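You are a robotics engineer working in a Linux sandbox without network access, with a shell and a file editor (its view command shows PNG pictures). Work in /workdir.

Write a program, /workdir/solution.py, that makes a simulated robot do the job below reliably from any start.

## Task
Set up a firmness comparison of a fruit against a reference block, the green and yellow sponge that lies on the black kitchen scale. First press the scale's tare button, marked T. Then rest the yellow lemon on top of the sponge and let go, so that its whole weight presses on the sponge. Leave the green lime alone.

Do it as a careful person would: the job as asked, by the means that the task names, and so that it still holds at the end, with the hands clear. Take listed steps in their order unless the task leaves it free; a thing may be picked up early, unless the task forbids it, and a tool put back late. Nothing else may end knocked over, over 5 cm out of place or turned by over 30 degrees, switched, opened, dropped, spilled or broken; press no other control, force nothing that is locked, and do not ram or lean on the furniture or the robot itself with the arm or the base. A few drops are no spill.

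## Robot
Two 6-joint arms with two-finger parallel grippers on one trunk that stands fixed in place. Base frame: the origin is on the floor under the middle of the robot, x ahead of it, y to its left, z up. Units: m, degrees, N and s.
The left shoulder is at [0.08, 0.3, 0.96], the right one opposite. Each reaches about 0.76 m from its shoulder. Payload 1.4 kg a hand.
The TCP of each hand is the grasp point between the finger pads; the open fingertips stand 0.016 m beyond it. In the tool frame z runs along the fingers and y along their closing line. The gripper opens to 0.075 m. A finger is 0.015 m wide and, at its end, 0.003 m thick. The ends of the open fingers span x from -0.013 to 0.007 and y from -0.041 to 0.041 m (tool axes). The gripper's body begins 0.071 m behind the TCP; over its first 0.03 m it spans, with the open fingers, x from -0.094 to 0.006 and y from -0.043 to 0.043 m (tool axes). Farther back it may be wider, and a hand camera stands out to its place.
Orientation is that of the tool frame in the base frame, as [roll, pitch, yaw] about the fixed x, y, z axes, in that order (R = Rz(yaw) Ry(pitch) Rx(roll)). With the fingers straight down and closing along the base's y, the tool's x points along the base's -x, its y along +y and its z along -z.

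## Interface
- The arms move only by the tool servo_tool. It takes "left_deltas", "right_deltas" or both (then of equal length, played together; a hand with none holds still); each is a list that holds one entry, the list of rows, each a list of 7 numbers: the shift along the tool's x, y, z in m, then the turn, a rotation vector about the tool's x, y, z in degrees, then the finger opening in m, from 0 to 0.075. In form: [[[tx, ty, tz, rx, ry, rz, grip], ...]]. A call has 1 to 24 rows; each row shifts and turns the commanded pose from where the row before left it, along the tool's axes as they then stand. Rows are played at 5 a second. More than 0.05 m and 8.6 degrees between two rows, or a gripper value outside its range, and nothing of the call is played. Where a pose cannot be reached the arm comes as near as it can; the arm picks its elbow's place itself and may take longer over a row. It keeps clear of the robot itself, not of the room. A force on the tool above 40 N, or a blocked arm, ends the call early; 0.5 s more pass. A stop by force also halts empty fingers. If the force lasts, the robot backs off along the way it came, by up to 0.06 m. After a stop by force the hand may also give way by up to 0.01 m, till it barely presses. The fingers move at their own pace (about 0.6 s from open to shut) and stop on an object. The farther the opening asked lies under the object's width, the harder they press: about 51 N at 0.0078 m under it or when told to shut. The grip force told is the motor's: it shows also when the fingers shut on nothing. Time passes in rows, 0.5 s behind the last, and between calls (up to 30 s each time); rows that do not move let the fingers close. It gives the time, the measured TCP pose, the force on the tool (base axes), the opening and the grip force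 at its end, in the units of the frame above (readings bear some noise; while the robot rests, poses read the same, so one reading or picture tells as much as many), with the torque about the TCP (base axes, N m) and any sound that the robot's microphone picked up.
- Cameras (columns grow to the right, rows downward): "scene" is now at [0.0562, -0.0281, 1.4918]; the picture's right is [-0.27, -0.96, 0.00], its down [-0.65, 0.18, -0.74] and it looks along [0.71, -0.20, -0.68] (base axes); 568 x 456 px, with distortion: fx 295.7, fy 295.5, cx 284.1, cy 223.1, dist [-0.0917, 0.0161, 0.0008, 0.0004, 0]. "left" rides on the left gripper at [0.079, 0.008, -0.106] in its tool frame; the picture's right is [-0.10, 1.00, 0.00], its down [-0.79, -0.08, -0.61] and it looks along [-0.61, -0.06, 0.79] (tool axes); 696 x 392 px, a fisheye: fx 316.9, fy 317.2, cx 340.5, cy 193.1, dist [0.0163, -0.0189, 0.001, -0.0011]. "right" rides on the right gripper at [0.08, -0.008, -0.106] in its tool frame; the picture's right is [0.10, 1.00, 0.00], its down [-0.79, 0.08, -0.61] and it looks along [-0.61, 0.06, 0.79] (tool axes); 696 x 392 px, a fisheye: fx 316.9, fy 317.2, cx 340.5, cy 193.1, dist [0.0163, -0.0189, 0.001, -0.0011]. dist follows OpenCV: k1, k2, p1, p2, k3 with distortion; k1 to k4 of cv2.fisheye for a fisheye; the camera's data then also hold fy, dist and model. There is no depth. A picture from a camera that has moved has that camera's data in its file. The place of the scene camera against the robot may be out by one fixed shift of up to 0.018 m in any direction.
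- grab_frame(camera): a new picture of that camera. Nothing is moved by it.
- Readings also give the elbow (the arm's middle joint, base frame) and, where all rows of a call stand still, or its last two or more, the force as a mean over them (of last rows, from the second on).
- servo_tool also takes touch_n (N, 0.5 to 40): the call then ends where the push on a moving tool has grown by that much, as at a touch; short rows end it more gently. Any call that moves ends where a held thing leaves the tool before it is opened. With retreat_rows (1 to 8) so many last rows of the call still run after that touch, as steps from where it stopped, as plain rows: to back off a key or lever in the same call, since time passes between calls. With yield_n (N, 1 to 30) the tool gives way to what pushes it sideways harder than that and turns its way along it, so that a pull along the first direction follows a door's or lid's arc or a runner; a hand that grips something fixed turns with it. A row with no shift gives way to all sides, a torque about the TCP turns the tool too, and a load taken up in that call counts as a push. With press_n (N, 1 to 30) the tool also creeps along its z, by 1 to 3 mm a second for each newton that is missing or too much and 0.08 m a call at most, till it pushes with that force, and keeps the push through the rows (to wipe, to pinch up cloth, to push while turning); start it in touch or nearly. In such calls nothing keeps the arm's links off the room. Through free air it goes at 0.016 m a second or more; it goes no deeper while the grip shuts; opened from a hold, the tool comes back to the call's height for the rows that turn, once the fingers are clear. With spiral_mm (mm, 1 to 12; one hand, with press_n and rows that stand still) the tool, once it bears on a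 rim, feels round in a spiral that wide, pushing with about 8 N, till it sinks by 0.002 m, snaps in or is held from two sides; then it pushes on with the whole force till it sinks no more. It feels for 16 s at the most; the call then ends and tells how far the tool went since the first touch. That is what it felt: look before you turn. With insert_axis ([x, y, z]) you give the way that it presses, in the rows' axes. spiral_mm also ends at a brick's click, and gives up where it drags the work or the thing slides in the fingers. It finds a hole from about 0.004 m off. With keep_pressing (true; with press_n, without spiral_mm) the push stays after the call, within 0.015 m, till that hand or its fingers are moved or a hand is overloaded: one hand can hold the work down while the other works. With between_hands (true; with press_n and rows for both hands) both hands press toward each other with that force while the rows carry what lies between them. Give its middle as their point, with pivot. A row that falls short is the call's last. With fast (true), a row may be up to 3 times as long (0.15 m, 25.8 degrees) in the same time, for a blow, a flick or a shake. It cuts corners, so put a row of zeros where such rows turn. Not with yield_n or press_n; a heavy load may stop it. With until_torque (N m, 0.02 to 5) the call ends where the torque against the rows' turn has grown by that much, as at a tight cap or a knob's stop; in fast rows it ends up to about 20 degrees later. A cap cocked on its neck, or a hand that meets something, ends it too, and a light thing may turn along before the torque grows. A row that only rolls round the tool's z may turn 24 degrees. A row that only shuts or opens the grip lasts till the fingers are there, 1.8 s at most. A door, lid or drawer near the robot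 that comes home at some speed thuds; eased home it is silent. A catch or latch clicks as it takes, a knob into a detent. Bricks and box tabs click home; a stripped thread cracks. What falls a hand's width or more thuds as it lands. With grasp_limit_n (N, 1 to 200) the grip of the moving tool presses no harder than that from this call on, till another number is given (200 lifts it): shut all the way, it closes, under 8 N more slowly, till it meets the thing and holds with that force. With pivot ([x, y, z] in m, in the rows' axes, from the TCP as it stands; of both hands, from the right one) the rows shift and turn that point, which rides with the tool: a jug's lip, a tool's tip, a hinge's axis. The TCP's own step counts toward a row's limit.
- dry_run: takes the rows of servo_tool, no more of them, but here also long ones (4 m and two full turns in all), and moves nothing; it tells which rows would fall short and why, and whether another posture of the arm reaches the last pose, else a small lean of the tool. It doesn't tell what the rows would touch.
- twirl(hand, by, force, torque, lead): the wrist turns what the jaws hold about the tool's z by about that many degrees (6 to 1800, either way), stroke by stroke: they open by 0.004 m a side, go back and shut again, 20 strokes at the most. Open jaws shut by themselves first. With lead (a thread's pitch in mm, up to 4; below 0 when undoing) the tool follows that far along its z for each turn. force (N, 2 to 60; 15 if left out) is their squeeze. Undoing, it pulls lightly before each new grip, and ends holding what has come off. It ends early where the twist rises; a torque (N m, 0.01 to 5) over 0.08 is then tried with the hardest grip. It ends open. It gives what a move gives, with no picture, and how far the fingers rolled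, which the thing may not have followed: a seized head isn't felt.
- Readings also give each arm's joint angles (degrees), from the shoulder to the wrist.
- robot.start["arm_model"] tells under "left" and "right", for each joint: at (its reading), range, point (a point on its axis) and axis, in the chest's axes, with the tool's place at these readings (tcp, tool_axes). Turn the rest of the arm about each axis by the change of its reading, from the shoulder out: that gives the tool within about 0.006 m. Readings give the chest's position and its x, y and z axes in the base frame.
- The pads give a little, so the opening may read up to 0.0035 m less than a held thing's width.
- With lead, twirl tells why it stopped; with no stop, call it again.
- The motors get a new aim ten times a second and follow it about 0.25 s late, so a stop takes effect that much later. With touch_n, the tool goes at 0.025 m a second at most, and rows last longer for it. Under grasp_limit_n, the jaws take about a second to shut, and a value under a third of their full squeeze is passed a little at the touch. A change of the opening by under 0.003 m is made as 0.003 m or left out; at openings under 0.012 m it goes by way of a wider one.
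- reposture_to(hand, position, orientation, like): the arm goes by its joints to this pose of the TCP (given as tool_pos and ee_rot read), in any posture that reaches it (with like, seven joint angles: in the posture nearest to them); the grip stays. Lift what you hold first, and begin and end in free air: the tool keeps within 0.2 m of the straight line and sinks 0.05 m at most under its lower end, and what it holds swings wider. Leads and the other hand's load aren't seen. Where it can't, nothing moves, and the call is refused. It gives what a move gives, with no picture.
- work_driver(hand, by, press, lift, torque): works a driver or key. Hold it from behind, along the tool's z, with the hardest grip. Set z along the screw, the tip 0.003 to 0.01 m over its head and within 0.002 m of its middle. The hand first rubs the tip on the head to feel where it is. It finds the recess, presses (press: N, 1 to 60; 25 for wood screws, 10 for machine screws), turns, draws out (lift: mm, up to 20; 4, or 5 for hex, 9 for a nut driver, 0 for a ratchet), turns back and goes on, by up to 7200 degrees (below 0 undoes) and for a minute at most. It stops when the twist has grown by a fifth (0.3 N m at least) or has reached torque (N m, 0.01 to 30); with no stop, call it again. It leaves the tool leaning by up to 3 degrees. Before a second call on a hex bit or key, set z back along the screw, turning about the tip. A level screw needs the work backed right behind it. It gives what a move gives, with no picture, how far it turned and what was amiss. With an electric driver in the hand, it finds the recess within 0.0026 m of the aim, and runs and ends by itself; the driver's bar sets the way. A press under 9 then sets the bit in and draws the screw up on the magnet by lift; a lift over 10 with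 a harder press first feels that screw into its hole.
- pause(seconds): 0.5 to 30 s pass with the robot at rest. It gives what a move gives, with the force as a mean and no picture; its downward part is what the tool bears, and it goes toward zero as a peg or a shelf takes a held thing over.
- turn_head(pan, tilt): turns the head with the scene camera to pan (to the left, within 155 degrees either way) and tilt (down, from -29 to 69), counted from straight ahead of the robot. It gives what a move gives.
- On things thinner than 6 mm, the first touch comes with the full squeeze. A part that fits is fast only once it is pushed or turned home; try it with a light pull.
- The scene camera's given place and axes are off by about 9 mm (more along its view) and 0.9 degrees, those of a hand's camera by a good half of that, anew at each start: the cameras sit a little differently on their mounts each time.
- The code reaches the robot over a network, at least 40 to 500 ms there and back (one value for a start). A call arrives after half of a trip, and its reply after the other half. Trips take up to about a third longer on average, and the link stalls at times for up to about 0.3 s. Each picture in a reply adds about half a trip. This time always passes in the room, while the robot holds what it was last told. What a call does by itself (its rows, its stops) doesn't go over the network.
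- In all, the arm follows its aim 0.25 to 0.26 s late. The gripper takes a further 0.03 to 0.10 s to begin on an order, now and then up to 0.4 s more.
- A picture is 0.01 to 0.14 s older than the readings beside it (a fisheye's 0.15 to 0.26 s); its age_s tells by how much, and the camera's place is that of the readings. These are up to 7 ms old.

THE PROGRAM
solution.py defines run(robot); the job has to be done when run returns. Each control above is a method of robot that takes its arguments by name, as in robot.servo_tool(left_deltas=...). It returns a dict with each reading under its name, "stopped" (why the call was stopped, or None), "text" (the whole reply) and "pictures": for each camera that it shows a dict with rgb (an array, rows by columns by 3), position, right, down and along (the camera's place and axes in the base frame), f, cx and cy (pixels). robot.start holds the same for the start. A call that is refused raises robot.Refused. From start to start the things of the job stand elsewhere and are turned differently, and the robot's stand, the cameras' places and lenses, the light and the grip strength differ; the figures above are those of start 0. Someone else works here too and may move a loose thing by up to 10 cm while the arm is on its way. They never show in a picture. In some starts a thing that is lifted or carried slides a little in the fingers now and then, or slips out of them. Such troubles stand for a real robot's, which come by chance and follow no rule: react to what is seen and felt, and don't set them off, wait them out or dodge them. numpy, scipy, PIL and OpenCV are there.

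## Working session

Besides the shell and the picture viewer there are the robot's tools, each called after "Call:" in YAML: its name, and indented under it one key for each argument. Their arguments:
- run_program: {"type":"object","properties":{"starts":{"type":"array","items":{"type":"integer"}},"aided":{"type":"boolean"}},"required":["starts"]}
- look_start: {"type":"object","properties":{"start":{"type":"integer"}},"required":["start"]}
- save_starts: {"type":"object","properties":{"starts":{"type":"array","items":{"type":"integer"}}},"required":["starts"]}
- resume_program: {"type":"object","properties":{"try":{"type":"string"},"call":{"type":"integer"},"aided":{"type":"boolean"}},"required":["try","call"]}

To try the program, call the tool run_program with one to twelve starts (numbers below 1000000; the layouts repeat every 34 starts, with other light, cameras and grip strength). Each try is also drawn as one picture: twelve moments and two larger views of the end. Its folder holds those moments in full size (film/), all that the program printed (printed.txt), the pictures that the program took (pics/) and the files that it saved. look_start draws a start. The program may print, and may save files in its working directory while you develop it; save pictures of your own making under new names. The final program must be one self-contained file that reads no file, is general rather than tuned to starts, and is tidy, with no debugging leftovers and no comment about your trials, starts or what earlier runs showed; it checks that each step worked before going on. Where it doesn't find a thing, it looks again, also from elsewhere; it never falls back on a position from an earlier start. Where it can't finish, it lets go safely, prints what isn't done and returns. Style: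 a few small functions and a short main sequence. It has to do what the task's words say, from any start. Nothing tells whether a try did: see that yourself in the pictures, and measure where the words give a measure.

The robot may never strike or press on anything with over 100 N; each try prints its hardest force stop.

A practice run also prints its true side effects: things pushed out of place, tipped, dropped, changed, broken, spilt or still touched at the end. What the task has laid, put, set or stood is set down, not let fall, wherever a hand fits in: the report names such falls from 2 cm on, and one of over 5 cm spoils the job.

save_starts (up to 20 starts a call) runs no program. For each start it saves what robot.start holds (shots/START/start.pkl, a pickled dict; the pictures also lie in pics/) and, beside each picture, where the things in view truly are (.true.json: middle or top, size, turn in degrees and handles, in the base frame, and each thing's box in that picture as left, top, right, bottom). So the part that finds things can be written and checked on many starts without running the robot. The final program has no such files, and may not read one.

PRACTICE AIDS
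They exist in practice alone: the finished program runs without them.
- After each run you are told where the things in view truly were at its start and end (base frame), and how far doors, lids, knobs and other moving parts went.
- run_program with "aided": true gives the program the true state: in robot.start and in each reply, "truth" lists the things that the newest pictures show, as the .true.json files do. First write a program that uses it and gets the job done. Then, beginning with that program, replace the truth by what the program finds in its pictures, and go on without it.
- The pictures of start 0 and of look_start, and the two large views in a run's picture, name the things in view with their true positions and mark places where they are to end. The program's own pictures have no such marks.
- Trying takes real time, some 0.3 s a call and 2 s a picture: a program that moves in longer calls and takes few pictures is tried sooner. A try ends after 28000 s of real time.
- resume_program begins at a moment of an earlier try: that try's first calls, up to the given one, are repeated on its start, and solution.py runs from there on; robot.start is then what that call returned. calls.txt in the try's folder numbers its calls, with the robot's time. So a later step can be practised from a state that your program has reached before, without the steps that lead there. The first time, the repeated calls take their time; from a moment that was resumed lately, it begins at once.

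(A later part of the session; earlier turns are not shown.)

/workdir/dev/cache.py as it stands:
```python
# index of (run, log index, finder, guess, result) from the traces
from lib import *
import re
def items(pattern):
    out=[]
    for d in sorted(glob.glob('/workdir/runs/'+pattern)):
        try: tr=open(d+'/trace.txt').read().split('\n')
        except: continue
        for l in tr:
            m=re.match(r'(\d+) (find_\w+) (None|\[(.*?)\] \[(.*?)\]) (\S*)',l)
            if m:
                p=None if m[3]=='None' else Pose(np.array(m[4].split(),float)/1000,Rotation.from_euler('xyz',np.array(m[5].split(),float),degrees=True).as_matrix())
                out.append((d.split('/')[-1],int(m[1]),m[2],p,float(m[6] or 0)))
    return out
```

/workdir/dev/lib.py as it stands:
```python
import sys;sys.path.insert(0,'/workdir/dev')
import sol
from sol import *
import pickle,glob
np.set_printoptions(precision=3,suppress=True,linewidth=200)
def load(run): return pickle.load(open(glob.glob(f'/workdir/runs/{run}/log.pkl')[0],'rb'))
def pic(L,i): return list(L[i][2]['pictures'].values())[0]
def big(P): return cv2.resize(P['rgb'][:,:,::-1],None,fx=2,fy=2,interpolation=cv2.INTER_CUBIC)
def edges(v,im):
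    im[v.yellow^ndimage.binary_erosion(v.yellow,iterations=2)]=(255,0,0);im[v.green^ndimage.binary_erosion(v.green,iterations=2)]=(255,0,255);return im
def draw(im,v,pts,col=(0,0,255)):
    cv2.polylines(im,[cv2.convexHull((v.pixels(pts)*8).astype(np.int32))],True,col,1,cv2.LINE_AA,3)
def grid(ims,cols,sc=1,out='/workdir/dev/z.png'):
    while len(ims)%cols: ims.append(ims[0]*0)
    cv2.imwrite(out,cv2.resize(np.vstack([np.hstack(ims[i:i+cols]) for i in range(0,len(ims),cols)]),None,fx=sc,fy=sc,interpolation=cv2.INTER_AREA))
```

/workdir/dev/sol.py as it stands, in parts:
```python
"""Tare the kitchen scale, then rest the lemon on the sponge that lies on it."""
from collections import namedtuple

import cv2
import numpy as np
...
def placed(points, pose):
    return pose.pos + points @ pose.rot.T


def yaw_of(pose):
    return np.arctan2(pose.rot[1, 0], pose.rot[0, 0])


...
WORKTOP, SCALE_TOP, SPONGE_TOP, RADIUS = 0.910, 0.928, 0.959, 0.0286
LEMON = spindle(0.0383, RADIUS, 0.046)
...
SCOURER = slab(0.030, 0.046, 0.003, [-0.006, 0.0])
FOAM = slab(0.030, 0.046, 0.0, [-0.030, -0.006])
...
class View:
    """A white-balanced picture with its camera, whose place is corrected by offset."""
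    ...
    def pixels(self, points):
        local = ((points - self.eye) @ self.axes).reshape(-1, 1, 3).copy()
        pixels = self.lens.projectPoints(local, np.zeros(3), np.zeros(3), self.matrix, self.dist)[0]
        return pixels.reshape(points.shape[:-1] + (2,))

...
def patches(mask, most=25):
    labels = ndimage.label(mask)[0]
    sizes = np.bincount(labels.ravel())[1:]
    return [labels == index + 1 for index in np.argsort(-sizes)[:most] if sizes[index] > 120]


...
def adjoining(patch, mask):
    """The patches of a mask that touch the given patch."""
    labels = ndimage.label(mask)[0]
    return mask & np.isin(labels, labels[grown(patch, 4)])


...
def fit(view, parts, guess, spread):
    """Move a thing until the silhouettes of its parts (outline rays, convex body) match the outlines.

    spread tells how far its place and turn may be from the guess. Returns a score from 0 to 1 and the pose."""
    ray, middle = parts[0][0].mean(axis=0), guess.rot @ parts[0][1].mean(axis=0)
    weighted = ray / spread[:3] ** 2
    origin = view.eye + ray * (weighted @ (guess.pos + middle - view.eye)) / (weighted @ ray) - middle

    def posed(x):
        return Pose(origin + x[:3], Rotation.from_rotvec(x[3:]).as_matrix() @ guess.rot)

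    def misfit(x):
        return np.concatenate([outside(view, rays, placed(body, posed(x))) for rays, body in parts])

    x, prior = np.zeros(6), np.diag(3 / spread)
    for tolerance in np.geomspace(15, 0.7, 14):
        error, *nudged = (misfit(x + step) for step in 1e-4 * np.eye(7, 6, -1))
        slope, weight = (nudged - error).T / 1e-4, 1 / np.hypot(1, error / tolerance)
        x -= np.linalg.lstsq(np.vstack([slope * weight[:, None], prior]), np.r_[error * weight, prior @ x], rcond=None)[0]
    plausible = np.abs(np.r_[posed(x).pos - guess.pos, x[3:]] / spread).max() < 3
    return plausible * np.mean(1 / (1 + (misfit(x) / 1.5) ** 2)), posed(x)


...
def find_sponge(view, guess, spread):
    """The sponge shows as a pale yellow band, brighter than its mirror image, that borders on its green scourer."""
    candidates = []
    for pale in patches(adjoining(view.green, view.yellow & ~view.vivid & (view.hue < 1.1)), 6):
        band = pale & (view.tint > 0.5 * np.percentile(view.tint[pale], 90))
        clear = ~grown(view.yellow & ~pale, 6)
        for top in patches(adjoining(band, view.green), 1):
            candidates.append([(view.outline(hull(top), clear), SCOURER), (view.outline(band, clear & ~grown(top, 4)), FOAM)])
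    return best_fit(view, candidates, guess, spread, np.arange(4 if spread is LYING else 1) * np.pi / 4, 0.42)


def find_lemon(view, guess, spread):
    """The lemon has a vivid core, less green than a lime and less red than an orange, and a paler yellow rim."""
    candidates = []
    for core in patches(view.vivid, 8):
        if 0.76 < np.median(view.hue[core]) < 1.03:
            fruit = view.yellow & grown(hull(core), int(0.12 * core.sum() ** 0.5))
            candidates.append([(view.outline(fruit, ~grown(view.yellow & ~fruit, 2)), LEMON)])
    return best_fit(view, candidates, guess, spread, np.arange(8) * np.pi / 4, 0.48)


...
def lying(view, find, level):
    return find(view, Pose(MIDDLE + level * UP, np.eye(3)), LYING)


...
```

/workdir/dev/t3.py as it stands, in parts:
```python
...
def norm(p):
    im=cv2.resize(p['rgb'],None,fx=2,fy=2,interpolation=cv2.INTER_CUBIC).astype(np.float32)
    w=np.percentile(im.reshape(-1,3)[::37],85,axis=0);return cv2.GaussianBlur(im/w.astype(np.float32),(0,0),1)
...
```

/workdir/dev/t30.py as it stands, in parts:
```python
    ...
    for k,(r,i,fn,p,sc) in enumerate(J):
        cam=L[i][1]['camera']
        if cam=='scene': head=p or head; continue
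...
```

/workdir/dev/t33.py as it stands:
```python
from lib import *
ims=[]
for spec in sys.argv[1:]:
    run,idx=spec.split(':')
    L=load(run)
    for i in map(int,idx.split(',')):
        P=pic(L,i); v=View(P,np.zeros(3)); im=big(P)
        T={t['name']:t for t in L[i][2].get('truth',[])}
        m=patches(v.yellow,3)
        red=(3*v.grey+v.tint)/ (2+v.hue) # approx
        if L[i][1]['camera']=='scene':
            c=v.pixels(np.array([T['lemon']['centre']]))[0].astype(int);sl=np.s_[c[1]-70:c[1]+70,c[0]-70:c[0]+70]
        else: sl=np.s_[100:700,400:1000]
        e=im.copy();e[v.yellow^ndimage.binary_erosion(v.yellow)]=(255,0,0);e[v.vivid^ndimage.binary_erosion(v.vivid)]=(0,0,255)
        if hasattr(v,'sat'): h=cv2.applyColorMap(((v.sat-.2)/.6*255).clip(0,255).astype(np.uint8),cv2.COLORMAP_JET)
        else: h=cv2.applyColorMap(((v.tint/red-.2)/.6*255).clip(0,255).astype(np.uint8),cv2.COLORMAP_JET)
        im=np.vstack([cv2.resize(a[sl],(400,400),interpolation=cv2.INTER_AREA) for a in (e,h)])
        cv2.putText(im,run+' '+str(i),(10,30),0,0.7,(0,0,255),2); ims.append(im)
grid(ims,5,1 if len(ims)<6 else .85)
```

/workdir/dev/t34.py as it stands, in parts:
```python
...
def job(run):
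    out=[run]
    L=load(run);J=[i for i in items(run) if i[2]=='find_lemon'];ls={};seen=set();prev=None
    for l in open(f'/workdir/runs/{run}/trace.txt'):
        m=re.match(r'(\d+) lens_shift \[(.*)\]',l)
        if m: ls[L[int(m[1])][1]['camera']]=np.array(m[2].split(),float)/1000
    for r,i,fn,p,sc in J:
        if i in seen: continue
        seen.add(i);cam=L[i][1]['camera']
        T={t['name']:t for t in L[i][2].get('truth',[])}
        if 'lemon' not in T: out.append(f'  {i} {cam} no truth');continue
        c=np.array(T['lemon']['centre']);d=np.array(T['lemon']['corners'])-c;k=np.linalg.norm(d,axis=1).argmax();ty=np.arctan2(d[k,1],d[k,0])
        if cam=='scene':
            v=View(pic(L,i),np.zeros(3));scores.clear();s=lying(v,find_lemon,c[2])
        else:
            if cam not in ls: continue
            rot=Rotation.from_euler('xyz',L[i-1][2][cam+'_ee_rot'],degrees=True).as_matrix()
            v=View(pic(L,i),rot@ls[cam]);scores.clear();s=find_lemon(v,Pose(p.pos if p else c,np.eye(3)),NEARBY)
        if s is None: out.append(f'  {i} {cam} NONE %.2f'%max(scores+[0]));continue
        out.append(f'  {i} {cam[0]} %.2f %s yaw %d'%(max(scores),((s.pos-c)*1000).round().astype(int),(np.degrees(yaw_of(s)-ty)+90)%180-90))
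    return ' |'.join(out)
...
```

```bash
cd /workdir/dev && python3 - <<'E'
s=open('sol.py').read()
def rep(a,b):
    global s
    assert s.count(a)==1,(s.count(a),a)
    s=s.replace(a,b)
rep('''    return plausible * np.mean(1 / (1 + (misfit(x) / 1.5) ** 2)), posed(x)
''','''    width = np.linalg.norm(np.ptp(parts[0][0], axis=0)) * np.linalg.norm(posed(x).pos - view.eye)
    shown = width > 0.5 * np.ptp(parts[0][1], axis=0).max()
    return (plausible and shown) * np.mean(1 / (1 + (misfit(x) / 1.5) ** 2)), posed(x)
''')
rep("np.arange(8) * np.pi / 4, 0.48)","np.arange(8) * np.pi / 4, 0.38)")
open('sol.py','w').write(s)
t=open('t34.py').read()
t=t.replace("seen.add(i);cam=","seen.add(i)\n        while L[i][0]!='grab_frame': i-=1\n        cam=")
open('t34.py','w').write(t)
E
python3 t34.py 012_start5 012_start7 012_start9 011_start7; grep -vE "^\S+ +\[text\]" ../runs/012_start5/trace.txt | awk '$1>=34' | cut -c1-150; python3 t33.py 011_start7:68,124 011_start26:55,48 012_start26:87
```

```text
011_start7 | 4 s 0.99 [5 7 0] yaw -2 | 26 s 0.98 [5 7 0] yaw -3 | 28 s 0.98 [5 7 0] yaw -2 | 32 r 0.87 [ 2 8 16] yaw -6 | 36 r 0.84 [ 2 5 16] yaw -7 | 39 r 0.69 [ 0 7 15] yaw -4 | 41 r 0.68 [ 2 12 13] yaw 72 | 45 r 0.64 [-9 13 15] yaw 51 | 57 s 0.99 [4 8 0] yaw -4 | 61 r 0.92 [ 3 7 18] yaw -7 | 64 r 0.88 [ 3 5 16] yaw -9 | 66 r 0.74 [ 0 7 15] yaw -4 | 68 r 0.60 [-1 7 14] yaw -5 | 72 r 0.66 [-9 14 16] yaw 48 | 85 s 0.99 [4 8 0] yaw -4 | 89 r 0.91 [ 3 8 17] yaw -9 | 93 r 0.88 [ 5 6 16] yaw -11 | 95 r 0.88 [ 4 6 13] yaw -11 | 97 r 0.72 [ 1 7 13] yaw -12 | 101 r 0.68 [-8 12 14] yaw 25 | 113 s 0.98 [4 7 0] yaw -6 | 117 r 0.84 [ 1 9 18] yaw -8 | 120 r 0.83 [ 2 5 16] yaw -9 | 122 r 0.85 [ 2 6 14] yaw -8 | 124 r 0.67 [ 1 6 13] yaw -14 | 128 r 0.68 [-7 13 14] yaw 44 | 139 s 0.98 [5 7 0] yaw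 -6 | 143 r 0.83 [ 1 8 18] yaw -9 | 147 r 0.83 [ 2 5 16] yaw -11 | 151 r 0.79 [ 3 5 13] yaw -12 | 154 r 0.65 [ 2 7 12] yaw -15 | 158 r 0.73 [-6 12 15] yaw 37
012_start5 | 8 s 0.93 [20 -2 0] yaw -3 | 34 s 0.93 [20 -2 0] yaw -3 | 36 s 0.92 [20 -2 0] yaw -4 | 40 l 0.82 [ 5 -1 4] yaw -4 | 44 l 0.69 [3 0 0] yaw -4 | 48 l 0.66 [ 7 -2 3] yaw -8 | 51 l 0.64 [7 4 3] yaw 70 | 55 l 0.64 [3 6 2] yaw 47 | 59 l 0.64 [3 4 1] yaw 47 | 77 l 0.84 [-12 -4 8] yaw 6 | 84 l 0.82 [-2 0 4] yaw 2 | 88 l 0.79 [0 1 2] yaw 4 | 91 l 0.75 [3 1 1] yaw 9 | 95 l 0.81 [ 1 -1 2] yaw -14 | 98 l 0.62 [1 2 2] yaw -3 | 102 l 0.63 [3 0 2] yaw -27 | 120 l 0.87 [-12 -6 6] yaw -1
012_start7 | 6 s 0.99 [5 7 0] yaw -3 | 29 s 0.99 [5 7 0] yaw -3 | 31 s 0.99 [5 7 0] yaw -3 | 35 r 0.90 [ 3 8 17] yaw -6 | 39 r 0.83 [ 3 6 15] yaw -8 | 42 r 0.74 [ 1 8 14] yaw -4 | 44 r 0.65 [ 0 8 11] yaw -7 | 48 r 0.72 [-11 15 14] yaw 38 | 52 r 0.72 [-7 14 13] yaw 40 | 63 s 0.80 [-2 7 1] yaw -1 | 67 r 0.66 [-7 9 23] yaw 29 | 72 s 0.63 [-3 6 0] yaw -6
012_start9 | 6 s 0.93 [11 19 0] yaw 2 | 28 s 0.92 [11 19 0] yaw 2 | 30 s 0.92 [11 19 0] yaw 2 | 34 l 0.95 [6 2 3] yaw 2 | 37 l 0.83 [7 2 2] yaw 2 | 39 l 0.71 [4 0 4] yaw -3 | 43 l 0.71 [ 6 -3 3] yaw 0 | 48 s 0.93 [11 19 0] yaw 2 | 52 l 0.95 [6 2 3] yaw 1 | 55 l 0.83 [6 1 2] yaw 1 | 59 l 0.70 [4 0 3] yaw -2 | 62 l 0.70 [8 0 3] yaw 1 | 67 s 0.93 [11 19 0] yaw 2 | 71 l 0.95 [6 2 2] yaw 2 | 75 l 0.83 [7 1 2] yaw 2 | 79 l 0.68 [5 0 3] yaw -2 | 82 l 0.70 [8 0 3] yaw 2 | 86 l 0.51 [3 3 0] yaw 10 | 89 l 0.49 [4 2 0] yaw 15 | 98 s 0.72 [ 9 25 0] yaw 25 | 102 l 0.87 [0 0 1] yaw 5 | 107 s 0.72 [ 9 25 0] yaw 24 | 111 l 0.87 [ 0 -1 1] yaw 4 | 116 s 0.73 [ 9 25 0] yaw 25 | 119 l 0.64 [-5 4 2] yaw -11 | 124 s 0.73 [ 9 25 0] yaw 25 | 128 l 0.85 [0 0 1] yaw 5
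34 find_scale [547.2 114.1 927.7] [-0. -0.  0.] 0.96
34 find_sponge [653.  114.1 960.1] [ 0. -1. -0.] 0.79
34 find_lemon [574.5 -39.1 988.4] [  0.   0. -63.] 0.86
34 find_lemon [607.9 -40.6 956.3] [ -0.  -0. -76.] 0.99
34 find_lemon [626.4 -41.6 938.9] [  0.  -0. -78.] 0.93
36 find_scale [534.  110.9 927.7] [-0. -0.  0.] 0.96
36 find_sponge [639.9 111.2 960.1] [ 0. -1. -1.] 0.78
36 find_lemon [561.4 -42.3 988.4] [  0.   0. -63.] 0.86
36 find_lemon [594.8 -43.8 956.3] [ -0.  -0. -77.] 0.98
36 find_lemon [613.2 -44.8 938.9] [ -0.  -0. -80.] 0.93
36 plan_move left (-30, 54) None (0, 54) 
38    left t 73.9 pos [ 509.2   16.1 1177.8] lag [-3.4  0.4 -3.3] F [-4.1, 3.7, -3.3] w 0.075 0.0
39    left t 75.5 pos [547.2  -6.8 998.2] lag [-3.   1.6  6.4] F [-5.7, 4.1, -0.6] w 0.075 0.0
40 find_lemon [615.1 -43.2 941.3] [ -0.   2. -84.] 0.94
41    left t 77.6 pos [574.2 -21.6 969.5] lag [-5.4  1.   2.3] F [-7.5, 3.4, -0.8] w 0.075 0.1
42    left t 78.4 pos [580.6 -22.4 975.8] lag [-1.4 -0.5  4.4] F [-10.0, 6.5, -1.9] w 0.075 0.0
43    left t 79.2 pos [578.2 -20.7 968.7] lag [ 0.2 -0.2 -0.5] F [9.2, -7.0, 2.4] w 0.075 0.0
44 find_lemon [611.7 -41.  938.1] [ -0.   2. -85.] 0.89
45    left t 80.9 pos [592.2 -30.1 954.7] lag [-1.7  0.6  1.5] F [-6.3, 3.6, -2.3] w 0.075 0.0
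46    left t 81.7 pos [594.8 -31.7 954.7] lag [-1.1 -0.3  3.4] F [-6.2, 4.3, -2.3] w 0.075 0.1
47    left t 82.5 pos [595.1 -31.3 954.9] lag [-0.1 -0.7  5.5] F [-0.8, -0.3, 0.7] w 0.075 0.1
48 find_lemon [619.8 -41.5 940.6] [ 0.  2. 32.] 0.82
49    left t 84.3 pos [620.2 -41.2 942.7] lag [ 0.3 -0.4  7.6] F [-10.3, 6.1, -2.0] w 0.075 0.0
50    left t 85.2 pos [620.4 -41.7 941.9] lag [ 0.9 -0.6  8.9] F [3.7, -2.1, 3.4] w 0.075 0.2
51 find_lemon [619.1 -46.  943. ] [ -0.   5. -93.] 0.78
51 in_hand [-1.4 -4.4  0.2] [ 127.  -25. -102.] 
52    left t 88.3 pos [620.1 -41.1 940.1] lag [0.6 0.  7.1] F [-5.2, 3.2, -0.4] w 0.0574 9.8
52 in_hand [-3.2 -4.8 -0.4] [ 127.  -25. -102.] 
54    left t 95.6 pos [ 576.7  109.  1017.3] lag [ -1.3  -2.2 -17.6] F [1.6, -1.0, -0.8] w 0.0573 9.4
55 find_lemon [ 572.8  113.7 1019.3] [  -3.    7. -151.] 0.78
55 in_hand [ 1.   4.7 -4.3] [149.  37. -39.] 
55 find_sponge [638.4 114.4 962.6] [ 1. -1. -0.] 0.89
56    left t 97.7 pos [ 618.8  112.8 1015.7] lag [-3.8  1.2 -6.1] F [-6.8, 3.1, -3.4] w 0.0573 9.0
57    left t 98.7 pos [ 622.2  110.9 1008.4] lag [-3.1  2.6 -2.1] F [-3.3, 2.3, -0.5] w 0.0573 9.6
58    left t 99.7 pos [ 621.6  109.6 1003.5] lag [-2.9  2.7 -3. ] F [6.5, -3.3, 2.8] w 0.0573 9.6
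59 find_lemon [ 616.8  113.5 1003. ] [  -2.    7. -151.] 0.76
59 in_hand [ 3.4  3.9 -3.5] [149.  38. -38.] 
59 find_sponge [638.1 112.5 960.1] [ 1. -1. -1.] 0.81
60    left t 101.2 pos [633.7 106.9 990.1] lag [-6.1  1.3 -6.1] F [-8.8, 3.5, -3.2] w 0.0573 9.4
61    left t 102.0 pos [638.4 107.6 991.9] lag [-4.6  0.6 -7.4] F [-7.8, 3.2, -3.9] w 0.0573 9.5
62    left t 102.9 pos [638.1 107.7 993. ] lag [-3.4 -0.  -7.6] F [-5.1, 2.2, -2.3] w 0.0573 9.0
64    left t 107.9 pos [641.3 106.1 985.2] lag [-0.1 -0.4  0. ] F [-0.4, 0.1, -0.2] w 0.075 0.0
65    left t 110.3 pos [ 573.   105.6 1030.8] lag [ 4.4 -0.9 -7.3] F [6.0, -1.7, 1.6] w 0.075 0.1
67    left t 118.4 pos [ 242.9  481.3 1159.9] lag [ 0.4 -1.2 -0.3] F [1.6, 0.0, 2.9] w 0.075 0.1
68    reposture 119.2 [-0.1 -0.7 -0.4]
70 find_scale [533.9 110.9 927.8] [-0. -0.  0.] 0.86
70 find_sponge None 
72 find_sponge None 
74 find_sponge None 
75    left t 131.1 pos [ 282.5  176.5 1161.7] lag [ 0.5 -0.5 -0.5] F [-1.5, 2.9, -6.7] w 0.075 0.0
76    left t 132.8 pos [ 328.5  149.6 1072.6] lag [-1.5 -0.4  2.6] F [1.8, -0.4, 2.7] w 0.075 0.1
79    left t 139.7 pos [ 243.3  481.5 1161. ] lag [ 0.8 -1.   0.8] F [-0.9, -0.6, -0.5] w 0.075 0.1
80    reposture 140.5 [ 0.1 -0.7  0.7]
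80 find_sponge [642.3 103.5 960.8] [ 0.  0. -0.] 0.93
80 find_lemon [621.1 100.9 991.3] [ -0.  -0. -18.] 0.83
80 plan_move left (-15, 54) None (0, 54) 
82    left t 148.5 pos [ 494.5  141.2 1208.9] lag [-1.3 -0.3 -2.2] F [-4.6, 1.8, -4.6] w 0.075 0.1
83    left t 150.1 pos [ 552.1  118.7 1048.9] lag [ 1.3 -1.1  4.7] F [-1.6, 0.6, -0.6] w 0.075 0.0
84 find_lemon [627.3 106.2 989.9] [ -0.  -2. -20.] 0.86
85    left t 152.2 pos [ 578.7  118.4 1019.9] lag [-4.3 -0.4  2.3] F [-5.7, 1.2, -1.2] w 0.075 0.0
86    left t 153.0 pos [ 587.8  117.8 1025.1] lag [-0.8 -0.2  5.2] F [-7.5, 1.7, -3.0] w 0.075 0.1
87    left t 153.8 pos [ 586.2  117.7 1020.4] lag [ 1.1 -0.2  3.3] F [4.0, -1.7, 0.6] w 0.075 0.1
88 find_lemon [627.  107.4 988.2] [ -0.  -2. 163.] 0.91
89    left t 155.4 pos [ 602.7  112.3 1001.6] lag [-3.7 -0.5  2. ] F [-7.8, 2.6, -2.0] w 0.075 0.0
90    left t 156.3 pos [ 608.7  112.2 1003.8] lag [-2.5 -0.9  3. ] F [-9.1, 2.9, -2.4] w 0.075 0.1
91 find_lemon [630.7 106.8 987.1] [ -0.  -2. 161.] 0.87
92    left t 157.9 pos [629.  108.5 986.4] lag [-4.3  0.8  2.2] F [-7.8, 2.2, -0.8] w 0.075 0.1
93    left t 158.7 pos [632.8 106.7 987.2] lag [-2.2  0.7  2.3] F [-6.8, 2.0, -2.4] w 0.075 0.1
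94    left t 159.5 pos [632.6 106.3 987.6] lag [-0.4  0.3  2.8] F [-0.6, -0.2, -0.4] w 0.075 0.0
95 find_lemon [629.4 105.7 987.6] [ -0.  -2. 152.] 0.88
95 in_hand [ 1.7 -1.4 -2.5] [-162.   54.   24.] 
96    left t 162.5 pos [632.  105.9 987.6] lag [-1.  -0.1  2.8] F [-3.9, 1.3, 0.1] w 0.0546 10.5
96 in_hand [ 1.4 -0.8 -2.1] [-162.   54.   23.] 
97    left t 166.7 pos [ 579.8  106.6 1013.9] lag [ -0.6   3.1 -16.8] F [9.8, -4.4, 1.4] w 0.0545 10.2
98 find_lemon [ 577.8  108.2 1014.2] [-1. -5. 21.] 0.80
98 in_hand [ 1.1  1.6 -1.8] [-159.  -42.  150.] 
98 find_sponge [640.9 109.7 962.5] [ 1. -0. -0.] 0.90
99    left t 168.8 pos [ 618.8  106.7 1017.7] lag [-4.1  1.9 -4.9] F [-10.6, 4.4, -4.5] w 0.0545 10.7
100    left t 169.8 pos [ 623.   107.6 1011.3] lag [-3.4  1.7  0.5] F [0.5, -0.2, 1.6] w 0.0545 9.8
101    left t 170.8 pos [ 621.9  107.9 1002.3] lag [-3.8  1.7 -3.2] F [-0.4, -0.4, 0.3] w 0.0545 10.2
102 find_lemon [ 619.9  109.6 1003.1] [-3. -6. 20.] 0.74
102 in_hand [ 0.6  1.7 -2.1] [-161.  -42.  152.] 
102 find_sponge [642.2 112.9 961.4] [ 1. -1. -0.] 0.83
103    left t 172.2 pos [636.5 110.6 989.8] lag [-5.6  1.4 -6.5] F [-11.7, 5.6, -4.1] w 0.0545 9.5
104    left t 173.1 pos [639.9 109.3 995.2] lag [-4.  -0.3 -4.5] F [-14.0, 5.0, -5.8] w 0.0545 10.3
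105    left t 173.9 pos [639.3 111.  990.1] lag [-2.9 -0.3 -7.6] F [2.4, -2.1, 0.1] w 0.0545 9.8
107    left t 179.4 pos [640.  110.  988.8] lag [-0.7 -0.8  0. ] F [1.2, -0.8, 0.6] w 0.0746 0.1
108    left t 181.8 pos [ 573.4  110.7 1036.4] lag [ 5.5 -0.1 -5.3] F [4.9, -1.0, 0.7] w 0.0746 0.0
110    left t 189.8 pos [ 244.6  481.8 1158.6] lag [ 2.1 -0.7 -1.6] F [-1.8, -1.8, -5.4] w 0.0746 0.0
111    reposture 190.6 [ 0.8  0.5 -1.2]
113 find_scale [535.3 111.1 927.6] [-0.  0. -0.] 0.87
113 find_sponge None 
115 find_sponge None 
117 find_sponge None 
118    left t 203.2 pos [ 283.   177.1 1161.8] lag [ 1.   0.1 -0.4] F [-0.5, -0.3, -1.2] w 0.0746 0.1
119    left t 204.8 pos [ 328.   149.7 1070.8] lag [-2.  -0.3  0.8] F [-1.3, 1.3, -0.3] w 0.0746 0.1
122    left t 211.7 pos [ 243.9  482.1 1160.8] lag [ 1.4 -0.4  0.6] F [0.2, -1.8, -1.3] w 0.0746 0.1
123    reposture 212.6 [0.7 0.3 0.7]
123 find_sponge [643.7 101.9 959.8] [-0.  1. -0.] 0.93
123 find_lemon [629.  101.4 990.1] [ 0. -0. -4.] 0.83Traceback (most recent call last):
  File "/workdir/dev/t33.py", line 7, in <module>
    P=pic(L,i); v=View(P,np.zeros(3)); im=big(P)
  File "/workdir/dev/lib.py", line 7, in pic
    def pic(L,i): return list(L[i][2]['pictures'].values())[0]
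                         ~~~~~~~~~~~~~~~~~~~~~~~~~~~~~~~~~~^^^
IndexError: list index out of range
```

```bash
cd /workdir/dev && cat > t35.py <<'E'
# sponge and lemon in the last head pictures of each run
from lib import *
scores=[]
_fit=sol.fit
def f(*a):
    r=_fit(*a);scores.append(r[0]);return r
sol.fit=f
ims=[]
for d in sorted({d for p in sys.argv[1:] for d in glob.glob('/workdir/runs/'+p)}):
    run=d.split('/')[-1];L=load(run)
    for i,(n,k,r) in enumerate(L):
        if k.get('camera')!='scene': continue
        T={t['name']:t for t in r.get('truth',[])}
        if 'lemon' in T and T['lemon']['centre'][2]>.97: break
    else: continue
    P=pic(L,i);v=View(P,np.zeros(3));im=big(P)
    scores.clear();s=lying(v,find_sponge,SPONGE_TOP);s1=max(scores+[0])
    scores.clear();le=lying(v,find_lemon,SPONGE_TOP+RADIUS);s2=max(scores+[0])
    t=np.array(T['lemon']['centre'])-T['sponge']['centre']
    print(run,i,'%.2f %.2f'%(s1,s2),(t*1000)[:2].round(),s and le and ((le.pos-s.pos-t)*1000)[:2].round(),s and round(np.degrees(yaw_of(s))))
    c=v.pixels(np.array([T['sponge']['centre']]))[0].astype(int);sl=np.s_[c[1]-75:c[1]+45,c[0]-60:c[0]+60]
    e=im.copy();e[v.yellow^ndimage.binary_erosion(v.yellow)]=(255,0,0);e[v.vivid^ndimage.binary_erosion(v.vivid)]=(0,0,255);e[v.green^ndimage.binary_erosion(v.green)]=(255,0,255)
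    if s: draw(im,v,placed(SCOURER,s));draw(im,v,placed(FOAM,s))
    if le: draw(im,v,placed(LEMON,le),(255,0,0))
    im=np.vstack([cv2.resize(a[sl],(280,280),interpolation=cv2.INTER_CUBIC) for a in (e,im)])
    ims.append(cv2.putText(im,run+' '+str(i),(5,20),0,0.6,(0,0,255),2))
grid(ims,7,.9)
E
python3 t35.py '012*' '011*' '006*'
```

```text
006_start33 63 0.94 0.88 [0. 3.] [-3. -1.] 0
006_start9 103 0.78 0.71 [3. 1.] [-0. -0.] 0
011_start17 62 0.78 0.74 [-4.  1.] [-1. -1.] -1
011_start2 64 0.00 0.59 [-5. -2.] None None
011_start24 63 0.00 0.70 [-1.  7.] None None
011_start25 61 0.81 0.78 [-4. -1.] [-2.  1.] 2
011_start27 93 0.92 0.75 [-2.  7.] [-2.  2.] -1
012_start0 66 0.97 0.96 [-3. -4.] [-3.  0.] -1
012_start22 83 0.00 0.58 [-5. -1.] None None
012_start26 97 0.92 0.88 [-4.  5.] [-3.  1.] 1
012_start3 95 0.96 0.94 [2. 5.] [-6. -2.] -1
012_start32 87 0.79 0.81 [1. 0.] [-2.  0.] 2
012_start5 70 0.00 0.67 [-10.  -5.] None None
012_start7 63 0.91 0.81 [ 0. -4.] [-3. -1.] 0
012_start9 98 0.77 0.73 [-3.  0.] [-1. -0.] 1
```

View /workdir/dev/z.png

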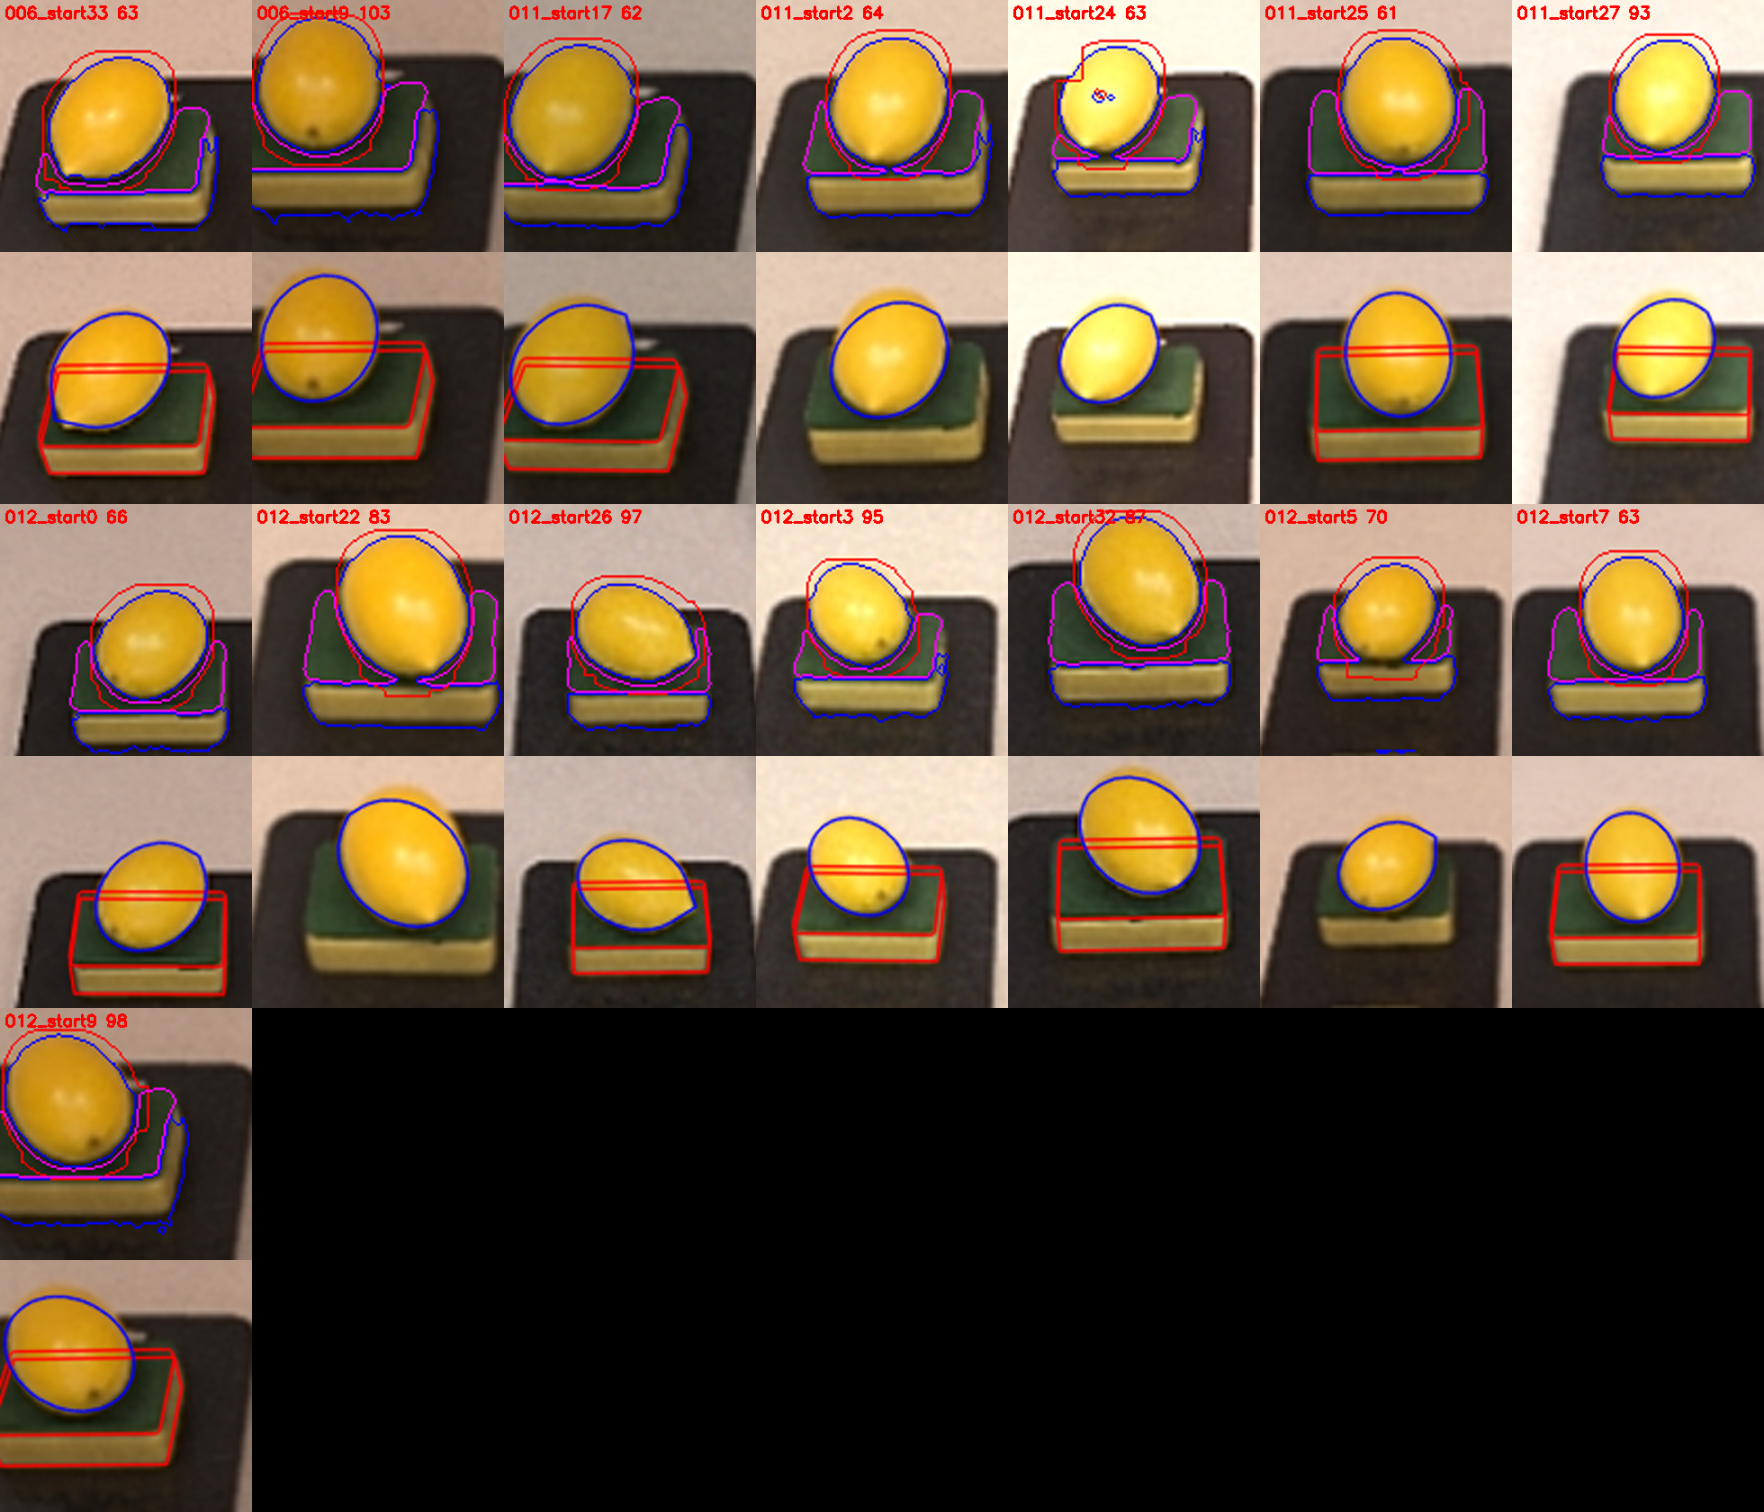

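```bash
cd /workdir/dev && python3 - <<'E'
s=open('sol.py').read()
def rep(a,b):
    global s
    assert s.count(a)==1,(s.count(a),a)
    s=s.replace(a,b)
rep('''        for top in patches(adjoining(band, view.green), 1):
''','''        for top in accumulate(patches(adjoining(band, view.green), 2), np.logical_or):
''')
rep("from collections import namedtuple\n","from collections import namedtuple\nfrom itertools import accumulate\n")
open('sol.py','w').write(s)
E
python3 t35.py '012*' '011*' '006*'; sed -i "s/        cam=L\[i\]\[1\]\['camera'\]/        if L[i][0]!='grab_frame': continue\n        cam=L[i][1]['camera']/" t29.py t30.py; python3 t29.py '012*' '011*' | cut -c1-140
```

```text
006_start33 63 0.94 0.88 [0. 3.] [-3. -1.] 0
006_start9 103 0.78 0.71 [3. 1.] [-0. -0.] 0
011_start17 62 0.78 0.74 [-4.  1.] [-1. -1.] -1
011_start2 64 0.84 0.59 [-5. -2.] [-4.  0.] 0
011_start24 63 0.00 0.70 [-1.  7.] None None
011_start25 61 0.81 0.78 [-4. -1.] [-2.  1.] 2
011_start27 93 0.92 0.75 [-2.  7.] [-2.  2.] -1
012_start0 66 0.97 0.96 [-3. -4.] [-3.  0.] -1
012_start22 83 0.81 0.58 [-5. -1.] [-3. -0.] 178
012_start26 97 0.92 0.88 [-4.  5.] [-3.  1.] 1
012_start3 95 0.96 0.94 [2. 5.] [-6. -2.] -1
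012_start32 87 0.79 0.81 [1. 0.] [-2.  0.] 2
012_start5 70 0.90 0.67 [-10.  -5.] [-1.  0.] 0
012_start7 63 0.91 0.81 [ 0. -4.] [-3. -1.] 0
012_start9 98 0.77 0.73 [-3.  0.] [-1. -0.] 1
011_start17 49 lean 48 sp 0.91 le 0.71 true [-68.  -3.  65.] err [ 1.  -1.3  0.1] [ 2.  5. -2.] [  2.   1. -22.]
011_start17 52 lean 48 sp 0.89 le 0.66 true [-24.   1.  37.] err [-2.9 -1.   0.4] [ 2.  5. -3.] [  6.   2. -18.]
011_start2 53 lean 56 sp 0.92 le 0.68 true [-74.   6.  59.] err [-0.6 -1.  -0.2] [ -0.   2. 177.] [-2.  2.  8.]
011_start2 56 lean 56 sp 0.84 le 0.66 true [-24.   3.  46.] err [-0.2 -0.7  0.5] [ -0.   3. 177.] [-2.  4.  5.]
011_start22 52 lean 56 sp 0.94 le 0.64 true [-71. -51.  60.] err [ 1.2 -2.5  0.6] [ -2.   2. 177.] [ 5. 12. 11.]
011_start22 54 lean 56 sp 0.93 le 0.58 true [-58. -39.  52.] err [-2.   1.8  0.5] [ -2.   2. 178.] [ 4. 12.  9.]
011_start22 81 lean 56 sp 0.93 le 0.54 true [-70. -52.  53.] err [-0.1 -2.3 -0.7] [ -2.   2. 178.] [ 4. 11.  9.]
011_start22 108 lean 56 sp 0.95 le 0.59 true [-71. -53.  53.] err [ 0.1 -2.2 -0.1] [ -2.   2. 178.] [ 4. 12. 10.]
011_start22 131 lean 56 sp 0.94 le 0.56 true [-71. -52.  52.] err [-3.4  0.4 -0.4] [ -2.   2. 178.] [ 5. 12. 10.]
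011_start24 51 lean 48 sp 0.84 le 0.58 true [-62.  18.  61.] err [-1.4 -1.9 -0.2] [-2.  1.  1.] [ 7.  1. -1.]
011_start24 54 lean 48 sp 0.78 le 0.63 true [-20.   9.  44.] err [-1.6 -1.9  0.7] [-2. -0.  2.] [ 7.  2. -1.]
011_start25 48 lean 56 sp 0.89 le 0.52 true [-56. -25.  47.] err [-1.3 -1.1 -1.2] [ -5.   4. 179.] [-3. -7. 29.]
011_start25 51 lean 56 sp 0.90 le 0.52 true [-24. -10.  52.] err [ 4.1  1.4 -0.5] [ -5.   5. 178.] [-3. -9. 25.]
011_start26 45 lean 60 sp 0.95 le 0.58 true [-80. -45.  58.] err [-0.8 -2.   1.6] [ 4. -0. -2.] [ 1. -0.  8.]
011_start26 47 lean 59 sp 0.93 le 0.56 true [-67. -24.  45.] err [-0.7 -3.1  1.3] [ 4.  0. -1.] [ 1. -0.  7.]
011_start27 79 lean 51 sp 0.86 le 0.62 true [-69.  32.  58.] err [-2.2  0.  -0.3] [-1. -3. -0.] [ 10. -13.  14.]
011_start27 83 lean 52 sp 0.81 le 0.59 true [-18.  11.  44.] err [-2.9 -3.4 -0.9] [-1. -4. -1.] [  7. -14.  11.]
011_start3 77 lean 55 sp 0.91 le 0.76 true [-84.   8.  58.] err [-3.2 -5.4 -1.3] [ 2. -0. -4.] [8. 2. 1.]
011_start3 80 lean 56 sp 0.78 le 0.75 true [-65.   3.  44.] err [-5.5 -8.1 -2.6] [ 1.  2. -7.] [ 9.  2. -1.]
011_start3 109 lean 55 sp 0.88 le 0.74 true [-77.  21.  61.] err [-4.  -2.6 -0.9] [ 2. -1. -2.] [8. 1. 1.]
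011_start3 112 lean 55 sp 0.82 le 0.76 true [-60.  13.  46.] err [-3.5 -2.8 -1.9] [ 2. -0. -3.] [ 6. -1.  1.]
011_start3 141 lean 55 sp 0.90 le 0.75 true [-73.  21.  62.] err [-4.  -3.5  0.2] [ 2. -1. -3.] [6. 1. 1.]
011_start7 45 lean 59 sp 0.90 le 0.61 true [-65. -56.  55.] err [-5.2 -0.6  0.1] [ 2. -4. -2.] [ 6. -1. 21.]
011_start7 72 lean 59 sp 0.90 le 0.65 true [-66. -59.  57.] err [-3.8 -1.3  0. ] [ 1. -4. -3.] [ 6. -1. 22.]
011_start7 101 lean 59 sp 0.90 le 0.65 true [-75. -64.  49.] err [-4.8 -3.6 -0.3] [ 1. -4. -3.] [ 6. -1. 21.]
011_start7 128 lean 59 sp 0.93 le 0.65 true [-70. -61.  57.] err [-3.2 -2.5 -0.7] [ 2. -4. -2.] [ 5. -1. 22.]
011_start7 158 lean 59 sp 0.91 le 0.72 true [-67. -61.  57.] err [-1.6 -2.8  0.5] [ 1. -4. -3.] [ 6. -1. 21.]
012_start0 51 lean 51 sp 0.88 le 0.56 true [-60.   0.  57.] err [-1.2  0.4 -1.2] [-0. -2. -2.] [ 1.  7. 16.]
012_start0 55 lean 52 sp 0.83 le 0.58 true [-19.   2.  49.] err [0.1 3.3 0.2] [-0. -4. -1.] [ 2.  8. 13.]
012_start22 71 lean 53 sp 0.91 le 0.60 true [-70. -30.  63.] err [-1.5  0.3  0.6] [ 2. -2. -2.] [-4.  2.  9.]
012_start22 74 lean 53 sp 0.90 le 0.58 true [-16.  -6.  46.] err [-0.5  1.4 -0.3] [ 2. -3. -3.] [-5. -0.  8.]
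012_start26 83 lean 56 sp 0.93 le 0.53 true [-64. -31.  62.] err [-1.7 -1.6  0.2] [ 4. -1. -2.] [-4.  0.  8.]
012_start26 87 lean 56 sp 0.87 le 0.51 true [-24.  -6.  37.] err [-1.9 -1.3 -0.3] [ 4. -0. -2.] [-7. -1.  6.]
012_start3 82 lean 48 sp 0.89 le 0.68 true [-58.   7.  58.] err [-2.  -5.5 -0.1] [ 1. -0. -3.] [0. 1. 1.]
012_start3 85 lean 49 sp 0.85 le 0.67 true [-15.   5.  45.] err [-1.9 -5.3  0.7] [ 1. -2. -4.] [ 1.  3. -0.]
012_start32 74 lean 59 sp 0.92 le 0.65 true [-82. -47.  59.] err [-0.3 -0.6 -0. ] [-0.  1. -2.] [ -3.   1. -11.]
012_start32 78 lean 60 sp 0.85 le 0.67 true [-22. -12.  35.] err [-2.4 -1.4  0.4] [-0.  2. -2.] [-4.  2. -9.]
012_start5 55 lean 51 sp 0.89 le 0.67 true [-65.  -5.  58.] err [-0.2  3.9 -0.5] [ 1. -1. -0.] [-2.  3.  2.]
012_start5 59 lean 53 sp 0.81 le 0.65 true [-20.  -3.  43.] err [-0.5  3.7  0.4] [ 0. -1. -1.] [-2.  1. -0.]
012_start5 98 lean 52 sp 0.90 le 0.65 true [-62.  -4.  53.] err [-0.9  2.7 -1.1] [ 1. -0. -0.] [ 1. -1.  2.]
012_start5 102 lean 53 sp 0.83 le 0.63 true [-20.  -5.  42.] err [-1.1 -1.6 -0.8] [ 1. -1. -0.] [2. 2. 1.]
012_start7 48 lean 56 sp 0.93 le 0.74 true [-77. -36.  50.] err [-6.6  1.1 -1.3] [ 2. -4. -2.] [-4. -2. 21.]
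012_start7 52 lean 58 sp 0.86 le 0.73 true [-15. -14.  67.] err [ 3.6 -2.9 -1.2] [ 0. -5. -6.] [-5. -2. 16.]
012_start9 86 lean 48 sp 0.91 le 0.51 true [-44.  -2.  60.] err [ 0.3  1.8 -0.1] [ 1. -0.  1.] [-3.  1. -0.]
012_start9 89 lean 48 sp 0.88 le 0.50 true [-21.   2.  47.] err [-0.4  0.9  0.1] [ 0. -0. -0.] [-2.  0. -1.]
```

```bash
cd /workdir/dev && python3 - <<'E'
s=open('sol.py').read()
def rep(a,b):
    global s
    assert s.count(a)==1,(s.count(a),a)
    s=s.replace(a,b)
rep('''    width = np.linalg.norm(np.ptp(parts[0][0], axis=0)) * np.linalg.norm(posed(x).pos - view.eye)
    shown = width > 0.5 * np.ptp(parts[0][1], axis=0).max()
''','''    rays, points = (np.vstack(column) for column in zip(*parts))
    shown = np.linalg.norm(np.ptp(rays, axis=0)) * np.linalg.norm(posed(x).pos - view.eye) > 0.5 * np.ptp(points, axis=0).max()
''')
open('sol.py','w').write(s)
E
python3 t35.py '011_start24'; cd ..; cat dev/sol.py dev/log_wrap.py > solution.py
```

```text
011_start24 63 0.00 0.70 [-1.  7.] None None
```

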